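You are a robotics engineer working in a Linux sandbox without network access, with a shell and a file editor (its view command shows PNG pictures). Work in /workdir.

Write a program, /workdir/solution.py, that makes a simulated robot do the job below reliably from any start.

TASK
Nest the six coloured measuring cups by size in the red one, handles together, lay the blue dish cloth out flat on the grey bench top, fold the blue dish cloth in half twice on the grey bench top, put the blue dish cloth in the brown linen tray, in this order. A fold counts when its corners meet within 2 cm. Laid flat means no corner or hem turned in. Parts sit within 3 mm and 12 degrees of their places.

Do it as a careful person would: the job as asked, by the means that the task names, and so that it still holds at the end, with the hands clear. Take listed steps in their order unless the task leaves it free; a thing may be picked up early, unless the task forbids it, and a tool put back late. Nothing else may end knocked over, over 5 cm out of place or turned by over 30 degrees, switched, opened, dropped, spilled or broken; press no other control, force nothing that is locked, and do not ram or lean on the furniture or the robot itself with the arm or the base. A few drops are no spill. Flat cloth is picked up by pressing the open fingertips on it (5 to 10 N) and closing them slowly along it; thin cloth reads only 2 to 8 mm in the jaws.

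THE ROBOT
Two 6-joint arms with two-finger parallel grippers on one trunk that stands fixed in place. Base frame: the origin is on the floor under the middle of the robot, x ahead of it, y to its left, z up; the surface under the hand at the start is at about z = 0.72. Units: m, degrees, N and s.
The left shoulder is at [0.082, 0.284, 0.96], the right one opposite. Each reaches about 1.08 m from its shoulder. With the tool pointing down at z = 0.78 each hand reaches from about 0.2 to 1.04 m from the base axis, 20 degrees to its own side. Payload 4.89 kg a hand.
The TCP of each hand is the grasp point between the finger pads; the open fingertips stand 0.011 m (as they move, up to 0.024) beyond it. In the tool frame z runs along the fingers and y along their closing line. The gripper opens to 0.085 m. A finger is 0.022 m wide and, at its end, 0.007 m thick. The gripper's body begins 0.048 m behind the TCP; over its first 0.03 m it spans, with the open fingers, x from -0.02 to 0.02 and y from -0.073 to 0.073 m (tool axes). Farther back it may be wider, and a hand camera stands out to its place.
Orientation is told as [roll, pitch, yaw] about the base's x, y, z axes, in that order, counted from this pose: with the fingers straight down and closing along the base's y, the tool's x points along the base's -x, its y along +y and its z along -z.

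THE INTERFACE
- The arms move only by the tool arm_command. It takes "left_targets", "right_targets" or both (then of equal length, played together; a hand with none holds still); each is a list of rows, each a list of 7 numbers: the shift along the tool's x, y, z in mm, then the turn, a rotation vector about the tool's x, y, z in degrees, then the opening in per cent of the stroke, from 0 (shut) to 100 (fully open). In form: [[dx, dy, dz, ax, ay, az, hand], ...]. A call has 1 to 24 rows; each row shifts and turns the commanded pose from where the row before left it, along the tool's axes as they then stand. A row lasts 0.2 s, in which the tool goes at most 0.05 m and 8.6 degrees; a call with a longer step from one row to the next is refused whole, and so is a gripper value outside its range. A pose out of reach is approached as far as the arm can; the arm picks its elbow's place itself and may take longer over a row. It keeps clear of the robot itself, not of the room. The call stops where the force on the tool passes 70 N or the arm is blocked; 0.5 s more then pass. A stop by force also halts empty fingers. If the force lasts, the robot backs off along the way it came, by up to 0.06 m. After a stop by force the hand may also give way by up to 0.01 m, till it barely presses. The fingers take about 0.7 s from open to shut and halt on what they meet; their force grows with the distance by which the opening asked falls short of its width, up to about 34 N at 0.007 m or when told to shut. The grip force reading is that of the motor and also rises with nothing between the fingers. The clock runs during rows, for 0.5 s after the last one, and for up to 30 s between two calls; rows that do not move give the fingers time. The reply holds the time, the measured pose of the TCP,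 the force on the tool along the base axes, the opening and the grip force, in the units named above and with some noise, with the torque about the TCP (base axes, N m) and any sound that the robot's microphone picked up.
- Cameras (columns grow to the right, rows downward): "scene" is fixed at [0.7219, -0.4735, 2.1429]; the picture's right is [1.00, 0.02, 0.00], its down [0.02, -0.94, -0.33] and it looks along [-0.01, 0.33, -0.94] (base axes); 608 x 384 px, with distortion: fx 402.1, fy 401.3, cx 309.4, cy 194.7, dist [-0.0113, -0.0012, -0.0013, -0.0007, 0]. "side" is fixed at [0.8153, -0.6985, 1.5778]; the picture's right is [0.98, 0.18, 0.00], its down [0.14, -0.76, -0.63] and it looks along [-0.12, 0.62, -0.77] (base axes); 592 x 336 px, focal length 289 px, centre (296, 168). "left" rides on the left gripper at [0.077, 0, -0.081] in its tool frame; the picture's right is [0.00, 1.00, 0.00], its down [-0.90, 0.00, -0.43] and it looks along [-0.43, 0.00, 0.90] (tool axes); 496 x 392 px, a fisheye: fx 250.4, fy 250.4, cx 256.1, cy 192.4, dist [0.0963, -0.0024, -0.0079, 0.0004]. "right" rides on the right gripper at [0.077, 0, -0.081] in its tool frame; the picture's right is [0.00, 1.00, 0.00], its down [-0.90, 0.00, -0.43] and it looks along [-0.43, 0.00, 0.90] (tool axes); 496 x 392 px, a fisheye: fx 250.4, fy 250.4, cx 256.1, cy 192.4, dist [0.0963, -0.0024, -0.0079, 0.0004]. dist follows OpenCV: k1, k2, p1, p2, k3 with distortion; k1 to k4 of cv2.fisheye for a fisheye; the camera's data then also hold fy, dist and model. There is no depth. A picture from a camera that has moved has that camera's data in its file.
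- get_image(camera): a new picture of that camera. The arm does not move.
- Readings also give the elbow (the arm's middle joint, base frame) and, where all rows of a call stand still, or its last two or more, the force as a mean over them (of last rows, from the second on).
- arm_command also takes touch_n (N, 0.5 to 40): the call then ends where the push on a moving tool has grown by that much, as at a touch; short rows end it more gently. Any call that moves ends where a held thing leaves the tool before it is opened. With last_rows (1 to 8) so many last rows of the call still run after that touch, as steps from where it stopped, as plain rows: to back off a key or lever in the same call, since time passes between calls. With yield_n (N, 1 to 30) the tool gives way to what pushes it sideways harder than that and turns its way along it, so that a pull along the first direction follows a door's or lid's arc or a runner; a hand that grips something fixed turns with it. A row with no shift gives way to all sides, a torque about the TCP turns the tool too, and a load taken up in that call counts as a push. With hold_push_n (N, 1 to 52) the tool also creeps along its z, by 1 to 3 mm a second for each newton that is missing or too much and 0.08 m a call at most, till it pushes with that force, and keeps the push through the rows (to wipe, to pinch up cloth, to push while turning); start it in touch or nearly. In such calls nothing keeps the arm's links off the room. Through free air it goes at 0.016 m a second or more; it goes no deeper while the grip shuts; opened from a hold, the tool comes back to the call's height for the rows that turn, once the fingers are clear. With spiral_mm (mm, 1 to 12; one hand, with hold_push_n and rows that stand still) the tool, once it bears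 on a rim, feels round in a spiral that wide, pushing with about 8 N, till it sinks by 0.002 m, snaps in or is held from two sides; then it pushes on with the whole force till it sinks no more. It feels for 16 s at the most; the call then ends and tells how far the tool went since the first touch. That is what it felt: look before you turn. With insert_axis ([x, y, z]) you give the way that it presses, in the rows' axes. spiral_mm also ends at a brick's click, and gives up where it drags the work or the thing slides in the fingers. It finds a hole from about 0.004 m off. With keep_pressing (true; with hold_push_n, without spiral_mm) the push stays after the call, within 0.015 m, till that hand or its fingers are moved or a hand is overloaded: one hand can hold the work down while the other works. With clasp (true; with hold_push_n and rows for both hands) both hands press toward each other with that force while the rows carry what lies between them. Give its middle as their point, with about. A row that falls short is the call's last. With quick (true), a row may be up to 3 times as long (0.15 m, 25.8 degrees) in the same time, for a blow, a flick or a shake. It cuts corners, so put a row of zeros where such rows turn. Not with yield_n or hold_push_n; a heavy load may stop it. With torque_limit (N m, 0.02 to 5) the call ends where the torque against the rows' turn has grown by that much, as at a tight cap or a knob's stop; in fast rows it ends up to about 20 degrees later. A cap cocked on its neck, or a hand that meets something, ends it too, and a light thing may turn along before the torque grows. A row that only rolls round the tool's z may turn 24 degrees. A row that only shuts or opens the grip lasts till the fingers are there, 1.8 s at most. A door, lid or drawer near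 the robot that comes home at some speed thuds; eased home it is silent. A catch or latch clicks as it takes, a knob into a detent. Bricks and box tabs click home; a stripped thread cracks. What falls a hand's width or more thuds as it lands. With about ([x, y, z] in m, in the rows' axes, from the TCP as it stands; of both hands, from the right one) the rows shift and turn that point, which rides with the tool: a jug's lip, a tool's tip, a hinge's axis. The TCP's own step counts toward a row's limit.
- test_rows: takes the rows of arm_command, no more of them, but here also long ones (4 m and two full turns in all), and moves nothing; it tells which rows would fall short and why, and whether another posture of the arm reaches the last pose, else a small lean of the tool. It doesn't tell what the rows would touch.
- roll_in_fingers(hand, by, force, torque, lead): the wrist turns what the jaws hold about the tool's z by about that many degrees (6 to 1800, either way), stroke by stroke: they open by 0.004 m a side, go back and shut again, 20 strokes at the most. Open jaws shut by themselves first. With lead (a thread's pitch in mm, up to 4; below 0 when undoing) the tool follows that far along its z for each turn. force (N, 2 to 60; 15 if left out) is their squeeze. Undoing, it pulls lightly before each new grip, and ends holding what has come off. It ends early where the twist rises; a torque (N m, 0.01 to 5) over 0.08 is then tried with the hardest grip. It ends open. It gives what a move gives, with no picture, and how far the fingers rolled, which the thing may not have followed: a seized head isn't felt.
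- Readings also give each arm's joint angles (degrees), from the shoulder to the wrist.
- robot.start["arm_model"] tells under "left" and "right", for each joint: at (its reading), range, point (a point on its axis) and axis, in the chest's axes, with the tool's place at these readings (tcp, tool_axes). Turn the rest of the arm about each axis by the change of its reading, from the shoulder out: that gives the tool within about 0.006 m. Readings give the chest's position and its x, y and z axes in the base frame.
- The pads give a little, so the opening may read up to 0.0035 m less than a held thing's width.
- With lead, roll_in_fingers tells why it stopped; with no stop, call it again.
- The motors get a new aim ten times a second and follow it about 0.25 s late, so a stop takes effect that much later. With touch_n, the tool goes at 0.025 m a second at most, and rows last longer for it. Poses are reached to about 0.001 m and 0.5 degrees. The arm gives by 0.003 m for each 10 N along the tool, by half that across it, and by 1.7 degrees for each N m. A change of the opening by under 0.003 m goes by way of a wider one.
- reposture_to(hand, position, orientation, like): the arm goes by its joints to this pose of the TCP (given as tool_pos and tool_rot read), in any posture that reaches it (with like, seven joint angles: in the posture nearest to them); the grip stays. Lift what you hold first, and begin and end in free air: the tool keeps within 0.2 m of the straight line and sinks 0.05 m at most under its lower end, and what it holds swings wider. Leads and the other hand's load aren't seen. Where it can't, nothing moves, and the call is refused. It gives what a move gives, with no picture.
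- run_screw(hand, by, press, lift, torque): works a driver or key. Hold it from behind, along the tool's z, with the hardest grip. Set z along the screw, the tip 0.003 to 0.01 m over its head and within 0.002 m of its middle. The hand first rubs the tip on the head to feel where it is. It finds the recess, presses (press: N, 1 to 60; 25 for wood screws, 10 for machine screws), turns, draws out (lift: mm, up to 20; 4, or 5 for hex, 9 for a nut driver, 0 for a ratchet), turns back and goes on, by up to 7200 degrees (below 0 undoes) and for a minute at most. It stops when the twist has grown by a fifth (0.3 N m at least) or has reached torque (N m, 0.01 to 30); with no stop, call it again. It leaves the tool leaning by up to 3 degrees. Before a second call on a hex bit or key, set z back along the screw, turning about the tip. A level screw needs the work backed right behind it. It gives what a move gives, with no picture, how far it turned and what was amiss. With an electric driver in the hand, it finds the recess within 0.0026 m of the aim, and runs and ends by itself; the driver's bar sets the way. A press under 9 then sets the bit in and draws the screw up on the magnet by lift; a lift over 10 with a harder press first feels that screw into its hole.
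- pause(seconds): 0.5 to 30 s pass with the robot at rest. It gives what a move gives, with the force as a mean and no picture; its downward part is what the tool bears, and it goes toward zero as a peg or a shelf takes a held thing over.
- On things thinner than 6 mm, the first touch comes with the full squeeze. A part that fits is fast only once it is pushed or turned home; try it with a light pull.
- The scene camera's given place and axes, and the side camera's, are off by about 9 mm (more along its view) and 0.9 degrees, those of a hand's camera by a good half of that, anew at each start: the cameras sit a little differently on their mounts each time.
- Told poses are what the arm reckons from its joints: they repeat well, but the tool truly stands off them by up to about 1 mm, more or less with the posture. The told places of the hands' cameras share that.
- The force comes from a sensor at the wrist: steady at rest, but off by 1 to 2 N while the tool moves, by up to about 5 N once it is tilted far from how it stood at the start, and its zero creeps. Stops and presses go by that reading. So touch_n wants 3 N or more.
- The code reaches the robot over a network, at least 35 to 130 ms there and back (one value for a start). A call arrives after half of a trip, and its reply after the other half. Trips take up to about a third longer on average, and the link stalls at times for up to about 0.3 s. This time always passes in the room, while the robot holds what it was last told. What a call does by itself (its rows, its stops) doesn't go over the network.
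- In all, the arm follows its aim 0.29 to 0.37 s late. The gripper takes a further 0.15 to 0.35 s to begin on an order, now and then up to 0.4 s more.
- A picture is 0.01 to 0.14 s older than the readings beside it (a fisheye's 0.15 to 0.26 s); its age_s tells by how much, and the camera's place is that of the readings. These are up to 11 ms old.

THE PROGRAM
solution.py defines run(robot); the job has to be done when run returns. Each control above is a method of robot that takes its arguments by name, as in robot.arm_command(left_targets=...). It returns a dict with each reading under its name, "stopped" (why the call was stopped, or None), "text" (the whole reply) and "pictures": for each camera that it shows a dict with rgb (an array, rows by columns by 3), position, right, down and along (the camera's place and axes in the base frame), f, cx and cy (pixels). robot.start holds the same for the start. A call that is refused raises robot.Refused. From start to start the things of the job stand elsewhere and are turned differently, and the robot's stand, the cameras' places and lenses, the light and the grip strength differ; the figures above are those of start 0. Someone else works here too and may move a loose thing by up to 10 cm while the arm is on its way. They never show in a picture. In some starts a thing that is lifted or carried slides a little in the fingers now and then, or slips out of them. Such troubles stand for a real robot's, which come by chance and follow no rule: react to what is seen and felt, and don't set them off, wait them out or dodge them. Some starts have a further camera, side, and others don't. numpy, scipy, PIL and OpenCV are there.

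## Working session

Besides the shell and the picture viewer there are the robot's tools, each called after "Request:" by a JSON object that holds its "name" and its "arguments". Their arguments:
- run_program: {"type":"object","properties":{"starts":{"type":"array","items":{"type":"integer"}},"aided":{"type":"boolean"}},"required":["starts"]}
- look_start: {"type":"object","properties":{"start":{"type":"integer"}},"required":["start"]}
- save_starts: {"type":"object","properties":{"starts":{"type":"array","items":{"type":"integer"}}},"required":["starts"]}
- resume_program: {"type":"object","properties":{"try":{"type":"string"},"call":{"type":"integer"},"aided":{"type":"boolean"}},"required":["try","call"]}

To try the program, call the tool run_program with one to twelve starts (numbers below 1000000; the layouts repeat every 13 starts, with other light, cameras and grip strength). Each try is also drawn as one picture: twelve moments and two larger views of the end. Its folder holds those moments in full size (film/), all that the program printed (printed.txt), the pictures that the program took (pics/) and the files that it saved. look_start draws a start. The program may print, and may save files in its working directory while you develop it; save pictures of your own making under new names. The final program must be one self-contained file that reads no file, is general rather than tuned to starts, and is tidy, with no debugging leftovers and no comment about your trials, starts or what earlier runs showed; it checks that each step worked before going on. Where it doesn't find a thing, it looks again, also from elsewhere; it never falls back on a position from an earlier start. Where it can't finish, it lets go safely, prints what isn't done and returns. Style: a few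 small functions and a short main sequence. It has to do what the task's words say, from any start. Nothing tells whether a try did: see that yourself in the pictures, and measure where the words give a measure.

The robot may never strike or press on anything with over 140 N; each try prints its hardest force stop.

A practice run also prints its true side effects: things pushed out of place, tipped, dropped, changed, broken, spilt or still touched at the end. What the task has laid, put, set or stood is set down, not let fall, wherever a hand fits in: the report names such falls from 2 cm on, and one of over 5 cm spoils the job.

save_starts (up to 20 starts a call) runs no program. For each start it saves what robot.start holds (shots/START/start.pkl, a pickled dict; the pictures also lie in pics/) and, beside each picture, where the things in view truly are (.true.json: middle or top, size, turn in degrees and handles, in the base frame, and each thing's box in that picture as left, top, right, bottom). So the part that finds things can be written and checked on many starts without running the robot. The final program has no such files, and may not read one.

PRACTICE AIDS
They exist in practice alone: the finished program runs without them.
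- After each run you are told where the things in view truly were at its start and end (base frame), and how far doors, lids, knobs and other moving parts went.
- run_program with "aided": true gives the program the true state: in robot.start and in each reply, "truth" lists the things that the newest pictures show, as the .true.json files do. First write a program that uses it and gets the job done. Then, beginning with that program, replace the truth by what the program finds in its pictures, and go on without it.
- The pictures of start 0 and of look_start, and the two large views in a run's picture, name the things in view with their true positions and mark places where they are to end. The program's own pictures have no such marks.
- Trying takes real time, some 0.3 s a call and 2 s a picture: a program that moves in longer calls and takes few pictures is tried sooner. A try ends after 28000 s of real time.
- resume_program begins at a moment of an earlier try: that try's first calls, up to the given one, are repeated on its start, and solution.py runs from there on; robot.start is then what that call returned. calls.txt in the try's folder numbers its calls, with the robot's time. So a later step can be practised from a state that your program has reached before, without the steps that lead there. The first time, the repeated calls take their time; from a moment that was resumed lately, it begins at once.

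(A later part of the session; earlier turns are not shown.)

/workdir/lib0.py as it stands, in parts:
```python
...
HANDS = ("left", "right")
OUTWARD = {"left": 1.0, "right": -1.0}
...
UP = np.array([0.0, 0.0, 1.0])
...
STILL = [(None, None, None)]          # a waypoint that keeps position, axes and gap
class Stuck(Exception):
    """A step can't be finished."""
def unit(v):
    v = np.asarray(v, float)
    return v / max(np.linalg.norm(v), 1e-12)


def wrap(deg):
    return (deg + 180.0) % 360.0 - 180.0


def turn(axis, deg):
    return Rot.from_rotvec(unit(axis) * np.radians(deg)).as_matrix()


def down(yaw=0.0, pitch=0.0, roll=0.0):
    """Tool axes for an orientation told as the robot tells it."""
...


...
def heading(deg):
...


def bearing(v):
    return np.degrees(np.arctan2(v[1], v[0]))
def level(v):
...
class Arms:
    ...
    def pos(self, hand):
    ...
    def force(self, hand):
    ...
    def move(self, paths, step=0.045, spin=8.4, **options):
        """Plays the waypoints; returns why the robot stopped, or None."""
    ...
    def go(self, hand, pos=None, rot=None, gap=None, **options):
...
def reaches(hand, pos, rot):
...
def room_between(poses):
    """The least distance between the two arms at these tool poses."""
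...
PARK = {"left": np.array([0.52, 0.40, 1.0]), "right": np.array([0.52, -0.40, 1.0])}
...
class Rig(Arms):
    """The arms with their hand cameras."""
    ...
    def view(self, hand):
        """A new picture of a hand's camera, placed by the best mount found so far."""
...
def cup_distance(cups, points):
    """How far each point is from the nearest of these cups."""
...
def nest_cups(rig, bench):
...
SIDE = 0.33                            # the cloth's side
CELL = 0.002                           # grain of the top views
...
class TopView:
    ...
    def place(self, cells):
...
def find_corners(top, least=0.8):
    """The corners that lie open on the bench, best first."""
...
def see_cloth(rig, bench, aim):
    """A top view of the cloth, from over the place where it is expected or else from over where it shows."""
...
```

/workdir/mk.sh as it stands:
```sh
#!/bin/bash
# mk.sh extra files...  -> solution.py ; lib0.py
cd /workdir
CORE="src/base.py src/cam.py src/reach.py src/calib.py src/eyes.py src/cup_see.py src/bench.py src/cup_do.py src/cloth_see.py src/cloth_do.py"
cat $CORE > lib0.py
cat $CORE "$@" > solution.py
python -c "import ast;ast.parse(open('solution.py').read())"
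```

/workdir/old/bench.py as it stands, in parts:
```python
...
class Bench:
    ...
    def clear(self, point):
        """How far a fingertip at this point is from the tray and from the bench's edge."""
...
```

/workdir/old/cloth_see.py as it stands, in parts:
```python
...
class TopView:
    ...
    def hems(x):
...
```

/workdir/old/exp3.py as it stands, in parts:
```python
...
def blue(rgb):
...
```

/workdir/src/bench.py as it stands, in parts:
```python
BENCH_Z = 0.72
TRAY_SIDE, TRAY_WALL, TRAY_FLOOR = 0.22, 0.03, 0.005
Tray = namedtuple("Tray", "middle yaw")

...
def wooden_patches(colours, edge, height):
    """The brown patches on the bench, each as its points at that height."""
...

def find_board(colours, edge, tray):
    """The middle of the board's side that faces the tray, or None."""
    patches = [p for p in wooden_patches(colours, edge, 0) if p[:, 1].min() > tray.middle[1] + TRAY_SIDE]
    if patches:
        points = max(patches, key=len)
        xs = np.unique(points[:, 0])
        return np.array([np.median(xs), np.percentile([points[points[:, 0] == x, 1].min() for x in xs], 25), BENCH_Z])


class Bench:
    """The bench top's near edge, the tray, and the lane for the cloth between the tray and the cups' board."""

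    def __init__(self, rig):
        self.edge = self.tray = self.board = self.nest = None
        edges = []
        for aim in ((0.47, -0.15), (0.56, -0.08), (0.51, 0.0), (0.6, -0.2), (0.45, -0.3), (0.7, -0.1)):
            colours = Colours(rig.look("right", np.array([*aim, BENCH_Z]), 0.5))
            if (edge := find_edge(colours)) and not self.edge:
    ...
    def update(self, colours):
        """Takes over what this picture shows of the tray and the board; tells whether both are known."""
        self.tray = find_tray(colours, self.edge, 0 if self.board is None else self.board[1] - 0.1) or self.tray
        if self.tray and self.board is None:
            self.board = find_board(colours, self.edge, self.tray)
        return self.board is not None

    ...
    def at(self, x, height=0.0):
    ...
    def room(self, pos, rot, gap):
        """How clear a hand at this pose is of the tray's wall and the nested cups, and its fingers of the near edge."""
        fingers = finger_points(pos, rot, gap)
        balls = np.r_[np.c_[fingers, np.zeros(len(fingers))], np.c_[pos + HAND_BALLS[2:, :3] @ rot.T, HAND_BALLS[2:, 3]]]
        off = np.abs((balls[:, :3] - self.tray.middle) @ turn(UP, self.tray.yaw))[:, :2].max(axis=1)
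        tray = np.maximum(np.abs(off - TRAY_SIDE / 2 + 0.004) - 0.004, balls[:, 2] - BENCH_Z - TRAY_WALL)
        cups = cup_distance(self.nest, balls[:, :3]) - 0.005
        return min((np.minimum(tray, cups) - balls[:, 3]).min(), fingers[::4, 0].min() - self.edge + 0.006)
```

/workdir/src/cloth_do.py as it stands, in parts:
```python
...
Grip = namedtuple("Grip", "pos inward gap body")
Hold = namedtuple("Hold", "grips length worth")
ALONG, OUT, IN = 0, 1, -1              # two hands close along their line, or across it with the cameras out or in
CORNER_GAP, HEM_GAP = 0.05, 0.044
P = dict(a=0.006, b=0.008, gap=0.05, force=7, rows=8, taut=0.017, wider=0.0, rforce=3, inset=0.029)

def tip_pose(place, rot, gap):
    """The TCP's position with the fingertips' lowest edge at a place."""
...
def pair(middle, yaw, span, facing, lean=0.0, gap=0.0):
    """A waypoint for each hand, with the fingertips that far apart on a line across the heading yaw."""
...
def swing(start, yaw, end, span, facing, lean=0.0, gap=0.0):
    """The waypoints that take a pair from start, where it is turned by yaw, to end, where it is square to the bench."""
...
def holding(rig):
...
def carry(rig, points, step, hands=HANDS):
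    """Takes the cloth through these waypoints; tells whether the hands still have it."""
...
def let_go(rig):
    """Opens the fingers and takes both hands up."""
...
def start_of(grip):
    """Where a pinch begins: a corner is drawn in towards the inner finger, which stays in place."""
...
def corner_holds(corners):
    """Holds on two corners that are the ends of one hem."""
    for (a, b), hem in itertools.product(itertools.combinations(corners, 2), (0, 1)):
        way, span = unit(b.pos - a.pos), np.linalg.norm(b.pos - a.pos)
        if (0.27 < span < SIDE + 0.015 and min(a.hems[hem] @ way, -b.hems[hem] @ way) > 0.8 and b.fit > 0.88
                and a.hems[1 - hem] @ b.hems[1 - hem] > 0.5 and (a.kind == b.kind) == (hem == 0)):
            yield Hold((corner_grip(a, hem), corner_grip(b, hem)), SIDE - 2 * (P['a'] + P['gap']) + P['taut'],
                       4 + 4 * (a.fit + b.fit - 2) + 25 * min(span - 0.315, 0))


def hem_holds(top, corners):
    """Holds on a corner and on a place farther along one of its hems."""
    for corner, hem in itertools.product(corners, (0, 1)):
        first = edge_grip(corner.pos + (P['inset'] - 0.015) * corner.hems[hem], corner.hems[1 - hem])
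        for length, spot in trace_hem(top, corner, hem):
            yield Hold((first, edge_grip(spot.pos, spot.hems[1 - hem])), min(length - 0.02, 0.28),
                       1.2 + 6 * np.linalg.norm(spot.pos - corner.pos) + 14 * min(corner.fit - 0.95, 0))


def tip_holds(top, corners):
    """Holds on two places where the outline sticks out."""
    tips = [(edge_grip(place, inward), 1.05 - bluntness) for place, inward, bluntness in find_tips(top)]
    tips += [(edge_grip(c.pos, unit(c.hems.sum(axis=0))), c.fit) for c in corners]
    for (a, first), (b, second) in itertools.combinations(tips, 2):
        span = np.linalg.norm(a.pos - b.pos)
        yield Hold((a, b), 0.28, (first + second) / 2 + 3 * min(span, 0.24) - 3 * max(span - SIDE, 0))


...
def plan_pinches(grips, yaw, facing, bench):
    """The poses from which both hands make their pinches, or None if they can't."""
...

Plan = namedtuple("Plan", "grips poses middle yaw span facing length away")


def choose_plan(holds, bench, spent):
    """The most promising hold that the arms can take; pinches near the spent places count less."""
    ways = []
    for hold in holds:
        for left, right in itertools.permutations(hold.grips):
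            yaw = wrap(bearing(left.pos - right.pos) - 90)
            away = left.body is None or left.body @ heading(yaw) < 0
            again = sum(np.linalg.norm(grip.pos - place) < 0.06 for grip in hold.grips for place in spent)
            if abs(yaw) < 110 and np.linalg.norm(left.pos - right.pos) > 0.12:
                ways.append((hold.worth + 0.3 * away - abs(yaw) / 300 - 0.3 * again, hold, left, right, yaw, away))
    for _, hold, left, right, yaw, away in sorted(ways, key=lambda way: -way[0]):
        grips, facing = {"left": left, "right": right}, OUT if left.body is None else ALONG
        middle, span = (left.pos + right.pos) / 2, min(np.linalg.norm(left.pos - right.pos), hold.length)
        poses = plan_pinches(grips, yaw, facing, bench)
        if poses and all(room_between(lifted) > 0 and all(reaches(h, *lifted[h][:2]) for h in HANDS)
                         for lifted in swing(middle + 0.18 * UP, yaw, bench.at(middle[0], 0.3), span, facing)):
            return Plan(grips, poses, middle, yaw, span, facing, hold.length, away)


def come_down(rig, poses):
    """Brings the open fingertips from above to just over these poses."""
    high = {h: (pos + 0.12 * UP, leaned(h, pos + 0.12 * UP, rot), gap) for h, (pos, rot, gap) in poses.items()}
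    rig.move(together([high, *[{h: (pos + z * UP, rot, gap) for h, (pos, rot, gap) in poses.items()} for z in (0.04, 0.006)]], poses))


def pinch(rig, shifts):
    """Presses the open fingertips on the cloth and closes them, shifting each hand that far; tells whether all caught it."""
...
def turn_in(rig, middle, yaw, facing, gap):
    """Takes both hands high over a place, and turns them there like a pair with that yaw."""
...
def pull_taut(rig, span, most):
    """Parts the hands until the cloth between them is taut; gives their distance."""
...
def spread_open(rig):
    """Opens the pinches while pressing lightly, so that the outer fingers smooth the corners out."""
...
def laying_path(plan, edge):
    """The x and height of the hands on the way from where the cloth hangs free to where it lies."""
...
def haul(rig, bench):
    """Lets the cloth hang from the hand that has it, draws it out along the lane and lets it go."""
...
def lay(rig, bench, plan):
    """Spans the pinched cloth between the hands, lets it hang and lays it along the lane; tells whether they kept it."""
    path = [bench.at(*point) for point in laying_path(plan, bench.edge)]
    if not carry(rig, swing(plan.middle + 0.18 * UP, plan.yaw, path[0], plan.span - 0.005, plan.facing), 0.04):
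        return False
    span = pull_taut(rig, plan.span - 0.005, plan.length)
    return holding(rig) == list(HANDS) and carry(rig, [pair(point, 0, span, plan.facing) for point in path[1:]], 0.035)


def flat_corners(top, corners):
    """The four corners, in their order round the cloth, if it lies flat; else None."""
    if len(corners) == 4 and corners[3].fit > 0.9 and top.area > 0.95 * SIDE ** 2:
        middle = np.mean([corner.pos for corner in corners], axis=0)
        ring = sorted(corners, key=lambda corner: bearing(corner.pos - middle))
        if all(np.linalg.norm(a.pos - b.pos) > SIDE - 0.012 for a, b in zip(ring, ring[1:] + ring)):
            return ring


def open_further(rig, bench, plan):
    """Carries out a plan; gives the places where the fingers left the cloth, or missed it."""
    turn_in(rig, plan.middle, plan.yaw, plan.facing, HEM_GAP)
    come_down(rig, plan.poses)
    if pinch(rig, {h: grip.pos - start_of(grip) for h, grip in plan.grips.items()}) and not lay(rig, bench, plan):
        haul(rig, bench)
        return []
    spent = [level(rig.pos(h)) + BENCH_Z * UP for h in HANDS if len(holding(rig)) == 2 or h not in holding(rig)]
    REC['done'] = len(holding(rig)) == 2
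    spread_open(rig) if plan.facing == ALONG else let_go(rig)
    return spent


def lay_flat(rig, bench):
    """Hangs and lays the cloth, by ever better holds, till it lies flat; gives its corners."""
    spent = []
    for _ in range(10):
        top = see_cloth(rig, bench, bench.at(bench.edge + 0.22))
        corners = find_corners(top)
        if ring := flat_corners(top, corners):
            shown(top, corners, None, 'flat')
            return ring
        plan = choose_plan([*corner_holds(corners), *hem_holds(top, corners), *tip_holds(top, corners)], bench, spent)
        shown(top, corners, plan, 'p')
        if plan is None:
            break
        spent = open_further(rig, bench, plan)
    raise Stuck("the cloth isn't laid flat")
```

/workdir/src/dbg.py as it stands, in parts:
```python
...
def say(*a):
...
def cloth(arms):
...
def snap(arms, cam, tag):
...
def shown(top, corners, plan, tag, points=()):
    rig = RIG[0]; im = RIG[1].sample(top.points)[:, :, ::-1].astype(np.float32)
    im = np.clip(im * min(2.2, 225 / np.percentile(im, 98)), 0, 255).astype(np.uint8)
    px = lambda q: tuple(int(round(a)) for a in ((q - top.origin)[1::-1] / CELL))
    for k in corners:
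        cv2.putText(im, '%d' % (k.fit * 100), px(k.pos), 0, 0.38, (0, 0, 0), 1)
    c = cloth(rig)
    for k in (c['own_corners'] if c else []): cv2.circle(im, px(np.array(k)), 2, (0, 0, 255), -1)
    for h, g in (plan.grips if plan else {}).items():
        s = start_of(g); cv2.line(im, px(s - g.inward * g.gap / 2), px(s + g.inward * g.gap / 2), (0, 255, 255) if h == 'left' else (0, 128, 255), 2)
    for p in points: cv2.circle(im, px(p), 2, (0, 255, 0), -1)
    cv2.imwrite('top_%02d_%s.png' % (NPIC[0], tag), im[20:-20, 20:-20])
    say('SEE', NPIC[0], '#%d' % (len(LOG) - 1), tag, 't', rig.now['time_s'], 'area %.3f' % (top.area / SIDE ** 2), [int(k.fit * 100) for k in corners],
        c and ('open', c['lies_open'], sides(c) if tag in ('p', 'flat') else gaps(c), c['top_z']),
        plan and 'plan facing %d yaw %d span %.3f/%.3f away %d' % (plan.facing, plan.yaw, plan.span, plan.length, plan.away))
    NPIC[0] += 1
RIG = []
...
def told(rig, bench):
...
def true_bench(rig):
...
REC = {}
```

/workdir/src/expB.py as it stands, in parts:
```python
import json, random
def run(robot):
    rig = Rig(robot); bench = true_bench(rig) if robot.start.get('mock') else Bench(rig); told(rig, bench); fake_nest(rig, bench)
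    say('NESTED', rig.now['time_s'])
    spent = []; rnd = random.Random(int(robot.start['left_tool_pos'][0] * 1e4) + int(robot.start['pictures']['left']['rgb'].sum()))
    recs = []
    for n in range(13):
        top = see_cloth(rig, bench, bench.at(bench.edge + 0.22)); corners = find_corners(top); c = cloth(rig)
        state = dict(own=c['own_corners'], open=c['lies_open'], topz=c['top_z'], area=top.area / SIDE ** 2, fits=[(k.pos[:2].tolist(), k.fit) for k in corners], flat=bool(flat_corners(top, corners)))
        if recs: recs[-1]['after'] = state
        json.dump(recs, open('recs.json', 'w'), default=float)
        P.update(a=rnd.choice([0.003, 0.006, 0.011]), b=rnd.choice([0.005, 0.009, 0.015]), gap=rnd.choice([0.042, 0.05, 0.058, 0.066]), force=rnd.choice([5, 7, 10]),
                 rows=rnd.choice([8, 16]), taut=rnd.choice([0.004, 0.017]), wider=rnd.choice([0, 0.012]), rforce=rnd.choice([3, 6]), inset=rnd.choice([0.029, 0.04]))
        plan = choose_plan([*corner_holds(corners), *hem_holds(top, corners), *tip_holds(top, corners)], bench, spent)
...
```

View /workdir/view/a.png

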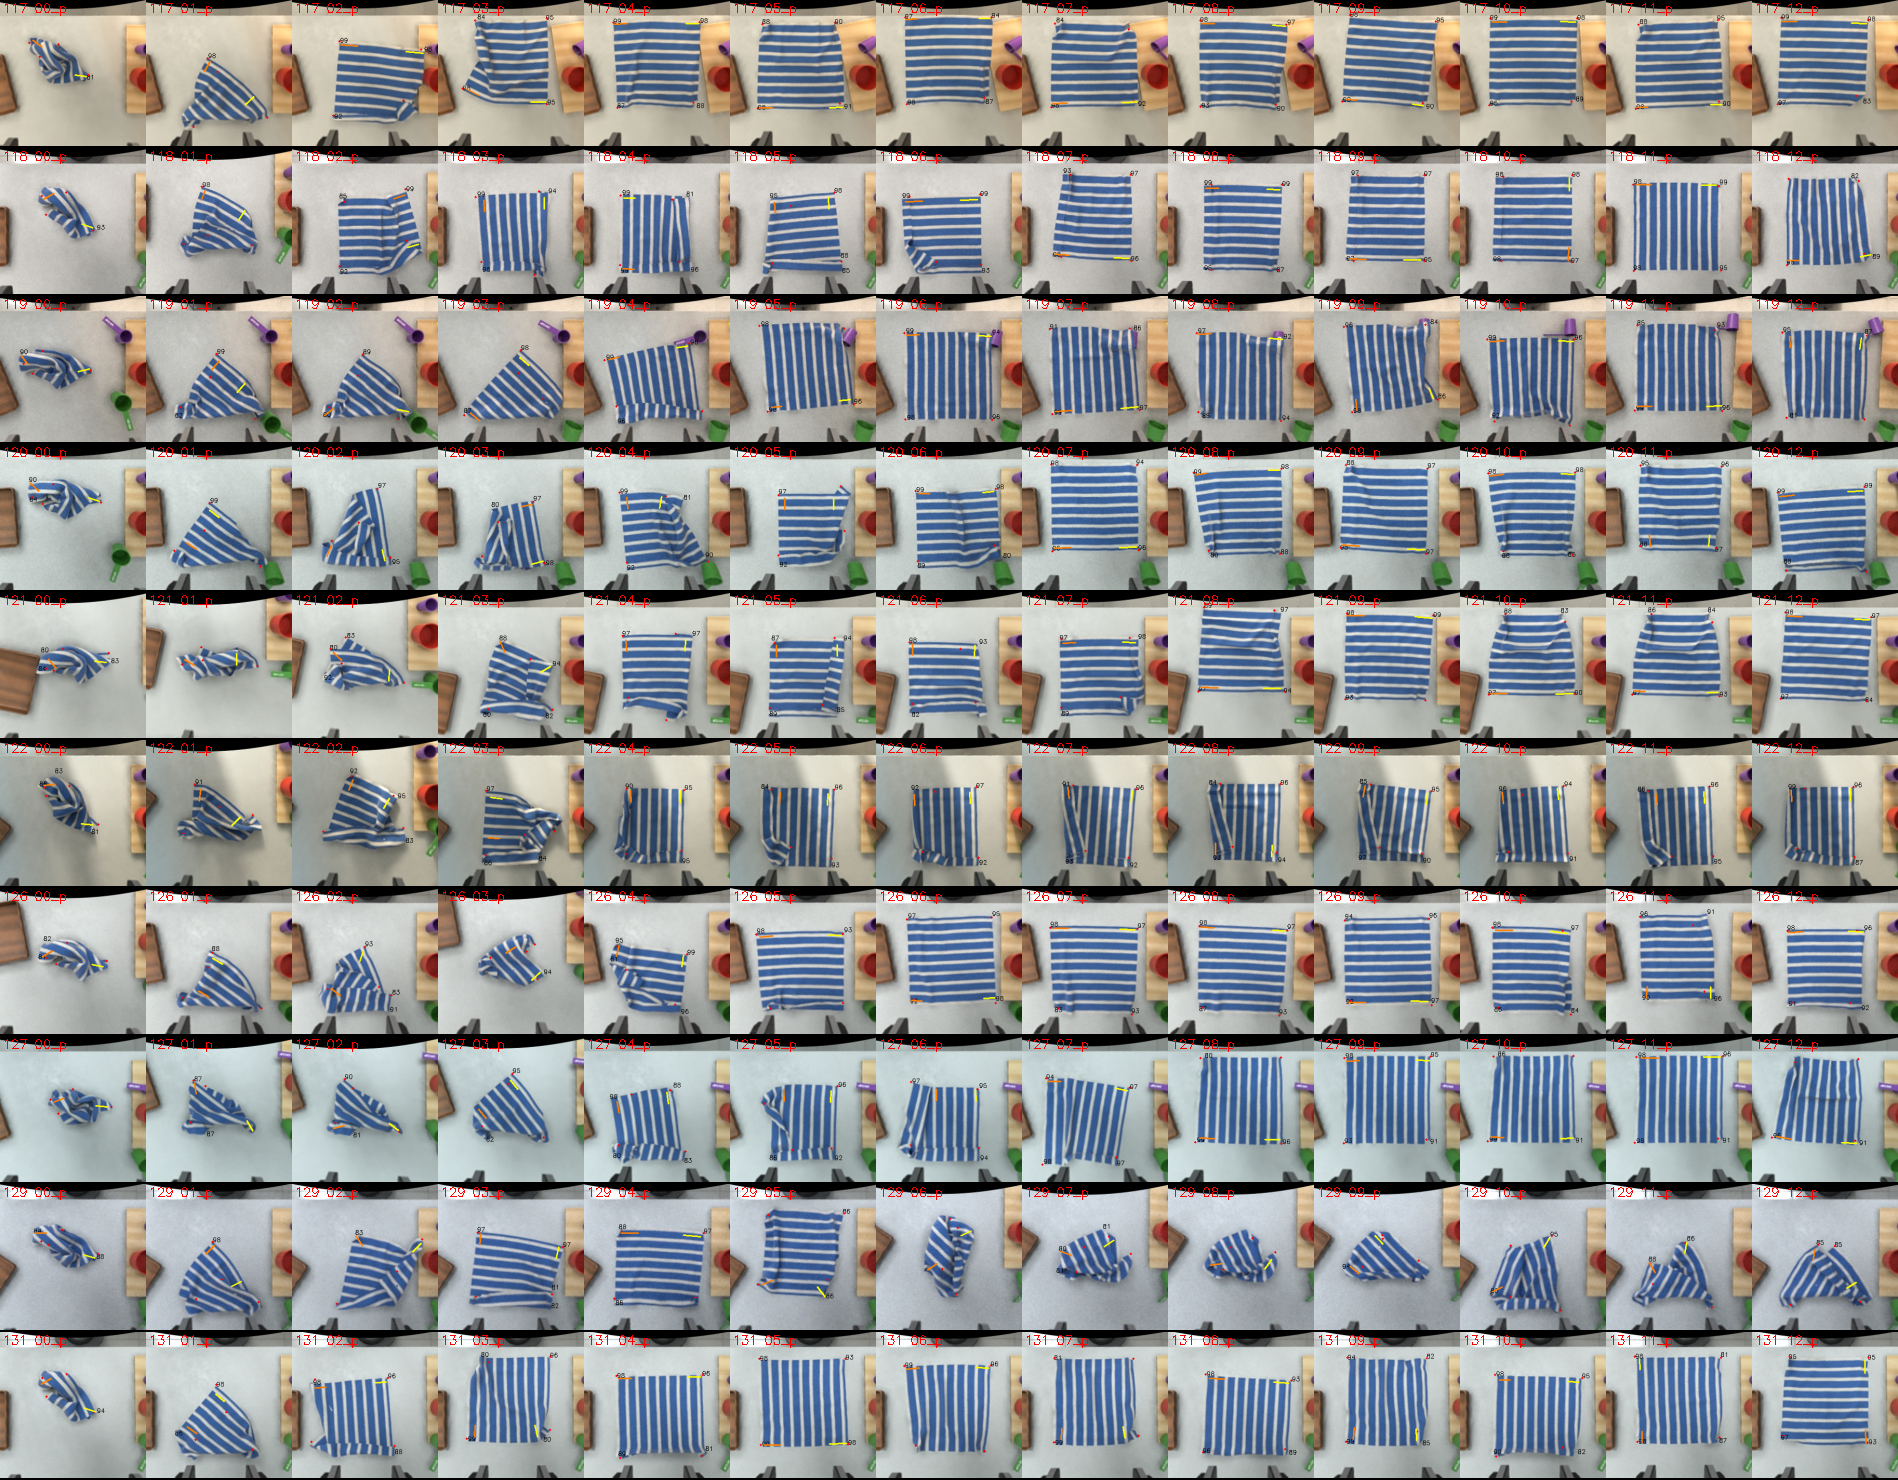

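```bash
cd /workdir
python - <<'E'
s=open('src/bench.py').read()
s=s.replace('''"""How clear a hand at this pose is of the tray's wall and the nested cups, and its fingers of the near edge."""''','''"""How clear a hand at this pose is of the tray's wall, the cups and their board, and of the near edge."""''')
s=s.replace('''        cups = cup_distance(self.nest, balls[:, :3]) - 0.005
        return min((np.minimum(tray, cups) - balls[:, 3]).min(), fingers[::4, 0].min() - self.edge + 0.006)''','''        x, y, z = (balls[:, :3] - self.board).T
        board = np.max([np.abs(x) - BOARD_HALF, -y, z - BOARD_HEIGHT], axis=0)
        things = np.min([tray, board, cup_distance(self.nest, balls[:, :3]) - 0.005], axis=0)
        return min((things - balls[:, 3]).min(), fingers[::4, 0].min() - self.edge + 0.006)''')
s=s.replace('''Tray = namedtuple''','''BOARD_HALF, BOARD_HEIGHT = 0.17, 0.012
Tray = namedtuple''')
s=s.replace('''        if self.tray and self.board is None:
            self.board = find_board(colours, self.edge, self.tray)
''','''        board = self.tray and find_board(colours, self.edge, self.tray)
        self.board = self.board if board is None else board
''')
a=s.index("def find_board"); b=s.index("class Bench")
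s=s[:a]+'''def find_board(colours, edge, tray):
    """The middle of the board's side that faces the tray, or None."""
    for points in wooden_patches(colours, edge, 0):
        xs = np.unique(points[:, 0])
        if points[:, 1].min() > tray.middle[1] + TRAY_SIDE and xs[-1] - xs[0] > 1.8 * BOARD_HALF:
            ys = np.array([points[points[:, 0] == x, 1].min() for x in xs])
            side = np.percentile(ys, 25)
            return np.array([np.clip(xs[0] + BOARD_HALF, xs[-1] - BOARD_HALF - 0.02, None), side, BENCH_Z])


'''+s[b:]
s=s.replace("np.clip(xs[0] + BOARD_HALF, xs[-1] - BOARD_HALF - 0.02, None), side, BENCH_Z","xs[0] + BOARD_HALF, np.percentile(ys, 25), BENCH_Z").replace("            side = np.percentile(ys, 25)\n","")
open('src/bench.py','w').write(s)

s=open('src/cloth_do.py').read()
s=s.replace('''P = dict(a=0.006, b=0.008, gap=0.05, force=7, rows=8, taut=0.017, wider=0.0, rforce=3, inset=0.029)''','''P = dict(a=0.008, b=0.012, gap=0.042, force=7, rows=8, taut=0.017, wider=0.0, rforce=7, inset=0.029)''')
s=s.replace('''Hold = namedtuple("Hold", "grips length worth")''','''Hold = namedtuple("Hold", "grips length worth hem")''')
s=s.replace('''min(a.hems[hem] @ way, -b.hems[hem] @ way) > 0.8 and b.fit > 0.88
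''','''min(a.hems[hem] @ way, -b.hems[hem] @ way) > 0.8
''')
s=s.replace('''4 + 4 * (a.fit + b.fit - 2) + 25 * min(span - 0.315, 0))''','''4 + 10 * (min(a.fit, 0.95) + min(b.fit, 0.95) - 1.9) + 25 * min(span - 0.315, 0), None)''')
s=s.replace('''+ 14 * min(corner.fit - 0.95, 0))''','''+ 14 * min(corner.fit - 0.95, 0), hem)''')
s=s.replace('''- 3 * max(span - SIDE, 0))''','''- 4 * max(span - SIDE, 0), None)''')
s=s.replace('''Plan = namedtuple("Plan", "grips poses middle yaw span facing length away")''','''Plan = namedtuple("Plan", "hold grips poses middle yaw span facing away")''')
a=s.index("def choose_plan"); b=s.index("def come_down")
s=s[:a]+'''def choose_plan(holds, bench, missed, last_hem):
    """The most promising hold that the arms can take, rather not on the last hem or where pinches have missed."""
    ways = []
    for hold in holds:
        for left, right in itertools.permutations(hold.grips):
            yaw = wrap(bearing(left.pos - right.pos) - 90)
            behind = (left.inward + right.inward if left.body is None else left.body) @ heading(yaw) < 0
            again = (sum(np.linalg.norm(grip.pos - place) < 0.025 for grip in hold.grips for place in missed)
                     + (hold.hem is not None and hold.hem == last_hem))
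            if abs(yaw) < 110 and np.linalg.norm(left.pos - right.pos) > 0.12:
                ways.append((hold.worth + 0.3 * behind - abs(yaw) / 500 - 0.4 * again, hold, left, right, yaw, behind))
    for _, hold, left, right, yaw, behind in sorted(ways, key=lambda way: -way[0]):
        grips, facing = {"left": left, "right": right}, OUT if left.body is None else ALONG
        middle, span = (left.pos + right.pos) / 2, min(np.linalg.norm(left.pos - right.pos), hold.length)
        poses = plan_pinches(grips, yaw, facing, bench)
        if poses and all(room_between(lifted) > 0 and all(reaches(h, *lifted[h][:2]) for h in HANDS)
                         for lifted in swing(middle + 0.18 * UP, yaw, bench.at(middle[0], 0.3), span, facing)):
            return Plan(hold, grips, poses, middle, yaw, span, facing, behind or facing == OUT)


'''+s[b:]
s=s.replace('''    path = [bench.at(*point) for point in laying_path(plan, bench.edge)]
''','''    aside = (0.28 - plan.hold.length) / 2 * plan.facing * (1 if plan.grips["left"] is plan.hold.grips[0] else -1)
    path = [bench.at(*point) + [0, aside, 0] for point in laying_path(plan, bench.edge)]
''')
s=s.replace("pull_taut(rig, plan.span - 0.005, plan.length)","pull_taut(rig, plan.span - 0.005, plan.hold.length)")
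s=s.replace("> SIDE - 0.012 for a, b","> SIDE - 0.014 for a, b")
a=s.index("def open_further")
s=s[:a]+'''def open_further(rig, bench, plan):
    """Carries out a plan; gives the places where pinches missed and those where the cloth was let go."""
    turn_in(rig, plan.middle, plan.yaw, plan.facing, HEM_GAP)
    come_down(rig, plan.poses)
    if pinch(rig, {h: grip.pos - start_of(grip) for h, grip in plan.grips.items()}) and not lay(rig, bench, plan):
        haul(rig, bench)
        return [], []
    missed = [grip.pos for h, grip in plan.grips.items() if h not in holding(rig)]
    released = [level(rig.pos(h) + 0.024 * rig.rot(h)[:, 2]) + BENCH_Z * UP for h in HANDS if not missed]
    REC['done'] = not missed
    spread_open(rig) if plan.facing == ALONG else let_go(rig)
    return missed, released


def lay_flat(rig, bench):
    """Hangs and lays the cloth, by ever better holds, till it lies flat; gives its corners."""
    missed, released, hem = [], [], None
    for _ in range(14):
        top = see_cloth(rig, bench, bench.at(bench.edge + 0.22))
        corners = find_corners(top)
        record(rig, top, corners)
        if ring := flat_corners(top, corners):
            shown(top, corners, None, 'flat')
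            return ring
        # A hem that has just been let go of may lie rolled over, and its fold then looks like the hem itself.
        corners = [c._replace(fit=c.fit - 0.05 * any(np.linalg.norm(c.pos - p) < 0.1 for p in released)) for c in corners]
        plan = choose_plan([*corner_holds(corners), *hem_holds(top, corners), *tip_holds(top, corners)], bench, missed, hem)
        shown(top, corners, plan, 'p')
        if plan is None:
            break
        failed, released = open_further(rig, bench, plan)
        recorded(plan)
        missed, hem = (missed + failed, hem) if failed else ([], plan.hold.hem)
    raise Stuck("the cloth isn't laid flat")
'''
open('src/cloth_do.py','w').write(s)
s=open('src/dbg.py').read()
s=s.replace("plan.span, plan.length, plan.away","plan.span, plan.hold.length, plan.away")
s+='''
import json, random
RECS = []; VARY = {}; STATE = [None]
def record(rig, top, corners):
    c = cloth(rig)
    if not c: return
    STATE[0] = dict(own=c['own_corners'], open=c['lies_open'], topz=c['top_z'], area=top.area / SIDE ** 2, fits=[(k.pos[:2].tolist(), k.fit) for k in corners], flat=bool(flat_corners(top, corners)))
    if RECS and 'after' not in RECS[-1]: RECS[-1]['after'] = STATE[0]
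    json.dump(RECS, open('recs.json', 'w'), default=float)
    rnd = random.Random(int(top.blue.sum() * 1000)); P.update({k: rnd.choice(v) for k, v in VARY.items()}); REC.clear()
def recorded(plan):
    RECS.append(dict(P=dict(P), before=STATE[0], facing=plan.facing, hem=plan.hold.hem, away=bool(plan.away), yaw=plan.yaw, span=plan.span, length=plan.hold.length, grips={h: [g.pos.tolist(), g.inward.tolist()] for h, g in plan.grips.items()}, **REC))
'''
open('src/dbg.py','w').write(s)
E
cat > src/fold.py <<'E'


Box = namedtuple("Box", "middle yaw depth width filled")
LEAN = 35                              # of the hands while they lay a folded cloth down


def outline_box(top):
    """The least rectangle round the cloth: its depth lies along the heading yaw, which is within 45 degrees of x."""
    yaw = wrap(4 * cv2.minAreaRect(top.body[:, :2].astype(np.float32))[2]) / 4
    spots = top.body @ turn(UP, yaw)
    low, high = np.percentile(spots, [0.1, 99.9], axis=0)
    depth, width, _ = high - low + CELL
    return Box(turn(UP, yaw) @ (low + high) / 2, yaw, depth, width, top.area / (depth * width))


def laying_curve(end, yaw, run):
    """The fingertips' way while they lay a hanging cloth down toward the robot."""
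    return [end + run * (1 - t) * heading(yaw) + 0.136 * (1 - t ** 1.8) * UP for t in np.linspace(0, 1, 15)]


def slip_out(rig, back):
    """Opens the leaning hands with their lower fingers kept in place, and draws them back from the crease, then up."""
    paths = {}
    for h in holding(rig):
        opened = rig.pos(h) + 0.02 * rig.rot(h)[:, 1] * np.sign(rig.rot(h)[2, 1])
        paths[h] = [(opened, None, 0.04), *STILL * 2, (opened + back, None, None), (opened + 1.2 * back + 0.09 * UP, None, None)]
    rig.move(paths, step=0.01)


def fold(rig, bench, middle, yaw, span, gap, facing):
    """Pinches the cloth on its middle line, lifts it till both halves hang and lays it down; gives the new top view."""
    turn_in(rig, middle, yaw, facing, gap)
    come_down(rig, pair(middle, yaw, span, facing, gap=gap))
    curve = laying_curve(bench.at(max(bench.edge + 0.1, 0.56), 0.014), 0, 0.28)
    if not pinch(rig, {h: np.zeros(3) for h in HANDS}):
        let_go(rig)
    elif (carry(rig, swing(middle + 0.16 * UP, yaw, curve[0] + 0.01 * UP, span, facing, LEAN), 0.025)
          and carry(rig, [pair(point, 0, span, facing, LEAN) for point in curve[1:] + curve[-1:]], 0.04)):
        slip_out(rig, -0.06 * heading(0))
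    else:
        haul(rig, bench)
    return see_cloth(rig, bench, curve[-1] + [0.07, 0, 0])


def fold_twice(rig, bench, ring):
    """Folds the flat cloth in half and in half again; gives its outline's box, or None if a fold is off."""
    middles = [(a.pos + b.pos) / 2 for a, b in zip(ring, ring[1:] + ring)]
    right, *_, left = sorted(middles, key=lambda point: point[1])
    yaw = bearing(left - right) - 90
    top = fold(rig, bench, (left + right) / 2, yaw, 0.262, 0.05, IN)
    strip = outline_box(top)
    boxed(top, strip, 'fold1')
    if not (strip.depth < SIDE / 2 + 0.015 and abs(strip.width - SIDE) < 0.025):
        return None
    white_hem = unit(sum((corner.kind - 0.5) * corner.pos for corner in ring)) @ heading(yaw + 90)
    middle = strip.middle + (0.081 - strip.depth / 2) * heading(strip.yaw) + 0.004 * white_hem * heading(strip.yaw + 90)
    top = fold(rig, bench, middle, strip.yaw + 90, 0.116, 0.07, OUT)
    square = outline_box(top)
    boxed(top, square, 'fold2', [middle])
    return square if max(square.depth, square.width) < SIDE / 2 + 0.025 else None


def scoop(hand, lip, yaw, lean, gap, splay):
    """The waypoint of a leaning hand that has the tip of its lower finger at a place."""
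    ahead = heading(yaw)
    rot = turn(heading(yaw + 90), -lean) @ turn(ahead, -OUTWARD[hand] * splay) @ down(yaw - 90 * OUTWARD[hand])
    upward = rot[:, 1] * np.sign(rot[:, 1] @ ahead)
    return tip_pose(lip + gap / 2 * upward + 0.007 * upward[2] * UP, rot, gap), rot, gap


def take_folded(rig, square):
    """The left hand lifts the folded cloth's crease, and the right one bites deep into all its layers there."""
    ahead, side = heading(square.yaw), heading(square.yaw + 90)
    crease = square.middle - square.depth / 2 * ahead

    def left(forward, height, gap=0.045):
        return scoop("left", crease + 0.062 * side + forward * ahead + (height + 0.0015) * UP, square.yaw, LEAN, gap, 20)

    def right(forward, height, gap=0.045):
        return scoop("right", crease - 0.015 * side + forward * ahead + height * UP, square.yaw, 45, gap, 18)

    turn_in(rig, crease, 0, OUT, 0.045)
    rig.move({"left": [left(-0.03, 0.08), left(-0.03, 0)], "right": [right(-0.05, 0.08), right(-0.05, 0)]})
    shutting = [*np.linspace(0.04, 0, 8), 0, 0]
    rig.move({"left": [left(0.008, 0), *STILL] + [left(0.008, 0, gap) for gap in shutting] + [left(0.015, 0.028, 0)]}, step=0.01)
    say('scoop', rig.width('left'), rig.force('left'))
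    if holding(rig):
        rig.move({"right": [right(0.036, 0), right(0.038, 0.006), *STILL] + [right(0.038, 0.006, gap) for gap in shutting]}, step=0.012)
        say('bite', rig.width('right'), rig.force('right'))
        snap(rig, 'left', 'bite')
    rig.move({"left": [left(0.015, 0.028, 0.035)] * 3 + [left(-0.04, 0.04, 0.035), left(-0.05, 0.12, 0.035), (PARK["left"], down(), None)]})
    return holding(rig) == ["right"]


def put_in_tray(rig, bench, square):
    """Carries the folded cloth to the tray and lays it in; gives the top view that follows."""
    if take_folded(rig, square):
        yaw = bench.tray.yaw
        end = bench.tray.middle - 0.042 * heading(yaw) - 0.005 * heading(yaw + 90) + 0.012 * UP
        curve = [scoop("right", point, yaw, LEAN, 0, 18) for point in laying_curve(end, yaw, 0.2)]
        start = rig.pos("right")
        lift = [(start + [0.06, 0, 0.1], None, None), (start + [0.12, 0, 0.2], None, None), (curve[0][0] + 0.05 * UP, curve[0][1], 0)]
        if carry(rig, [{"right": point} for point in lift + curve[:1]], 0.025, ["right"]) and carry(
                rig, [{"right": point} for point in curve[1:] + STILL], 0.04, ["right"]):
            rig.move({"right": [scoop("right", end, yaw, LEAN, gap, 18) for gap in (0.015, 0.03, 0.045, 0.045)]})
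            rig.go("right", rig.pos("right") - 0.09 * rig.rot("right")[:, 2], step=0.012)
    let_go(rig)
    top = see_cloth(rig, bench, bench.tray.middle)
    boxed(top, outline_box(top), 'tray')
    return top
E
cat >> src/dbg.py <<'E'
def boxed(top, box, tag, points=()):
    shown(top, [], None, tag, points); c = cloth(RIG[0])
    say('BOX', tag, box.middle[:2].round(3), 'yaw %.1f depth %.3f width %.3f filled %.2f' % box[1:], c and c['own_corners'])
E
sed -i 's|src/cloth_do.py"|src/cloth_do.py src/fold.py"|' mk.sh
cat > src/expA.py <<'E'
def run(robot):
    VARY.update(a=[0.006, 0.01], b=[0.01, 0.016], gap=[0.034, 0.042], rforce=[6, 9], wider=[0, 0.008], taut=[0.014, 0.024])
    rig = Rig(robot); bench = true_bench(rig) if robot.start.get('mock') else Bench(rig); told(rig, bench)
    try:
        if not robot.start.get('mock'): nest_cups(rig, bench)
        say('NESTED', rig.now['time_s'])
        square = fold_twice(rig, bench, lay_flat(rig, bench))
        if robot.start.get('mock'):
            fold(rig, bench, bench.at(max(bench.edge + 0.1, 0.56) + 0.08), 90, 0.116, 0.07, OUT)
            square = Box(bench.at(max(bench.edge + 0.1, 0.56) + 0.055), 0, 0.16, 0.17, 1)
        if square: put_in_tray(rig, bench, square)
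    except Stuck as e:
        print(e)
E
./mk.sh src/dbg.py src/expA.py; for n in 0 1 2 4 5 6 11; do python mock.py $n flat; done; python mock.py 3; cut -c1-150 /tmp/mock/out.txt | head -4
```

```text
calls 31 time 98
calls 31 time 99
calls 33 time 101
calls 34 time 103
calls 32 time 100
calls 31 time 98
calls 32 time 100
the cloth isn't laid flat
calls 126 time 380
BENCH 0.494 0.0206 [0.717, -0.298, 0.725] 5.0 [0.694, 0.22, 0.72] ('err', 0.0, [0.0, 0.0, 0.0], np.float64(0.0))
NESTED 0.0
SEE 0 #0 p t 2.0 area 0.220 [80] ('open', 0.24, [197, 97, 49, 225], 0.784) plan facing 1 yaw -6 span 0.253/0.280 away 1
pinch {'left': (0.002, np.float64(0.7493)), 'right': (0.002, np.float64(0.7493))} 11.8 None
```

```bash
cd /workdir && ls && cat mk.sh && wc -l src/*.py && cat src/expA.py
```

```text
an.py
data.py
lib0.py
loadlog.py
logsheet.py
mk.sh
mock.py
old
pics
row.py
runs
sheet.py
shots
sm.sh
solution.py
src
start0
t10.py
t11.py
t2.py
t3.py
t4.py
t5.py
t6.py
t7.py
t8.py
t9.py
t_cup.py
tops.py
view
zoom.py
#!/bin/bash
# mk.sh extra files...  -> solution.py ; lib0.py
cd /workdir
CORE="src/base.py src/cam.py src/reach.py src/calib.py src/eyes.py src/cup_see.py src/bench.py src/cup_do.py src/cloth_see.py src/cloth_do.py src/fold.py"
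cat $CORE > lib0.py
cat $CORE "$@" > solution.py
python -c "import ast;ast.parse(open('solution.py').read())"
  139 src/base.py
  100 src/bench.py
   65 src/calib.py
   51 src/cam.py
  266 src/cloth_do.py
  152 src/cloth_see.py
  304 src/cup_do.py
  189 src/cup_see.py
  109 src/dbg.py
   13 src/expA.py
   19 src/expB.py
   32 src/exph.py
   41 src/eyes.py
  110 src/fold.py
   65 src/reach.py
 1655 total
def run(robot):
    VARY.update(a=[0.006, 0.01], b=[0.01, 0.016], gap=[0.034, 0.042], rforce=[6, 9], wider=[0, 0.008], taut=[0.014, 0.024])
    rig = Rig(robot); bench = true_bench(rig) if robot.start.get('mock') else Bench(rig); told(rig, bench)
    try:
        if not robot.start.get('mock'): nest_cups(rig, bench)
        say('NESTED', rig.now['time_s'])
        square = fold_twice(rig, bench, lay_flat(rig, bench))
        if robot.start.get('mock'):
            fold(rig, bench, bench.at(max(bench.edge + 0.1, 0.56) + 0.08), 90, 0.116, 0.07, OUT)
            square = Box(bench.at(max(bench.edge + 0.1, 0.56) + 0.055), 0, 0.16, 0.17, 1)
        if square: put_in_tray(rig, bench, square)
    except Stuck as e:
        print(e)
```

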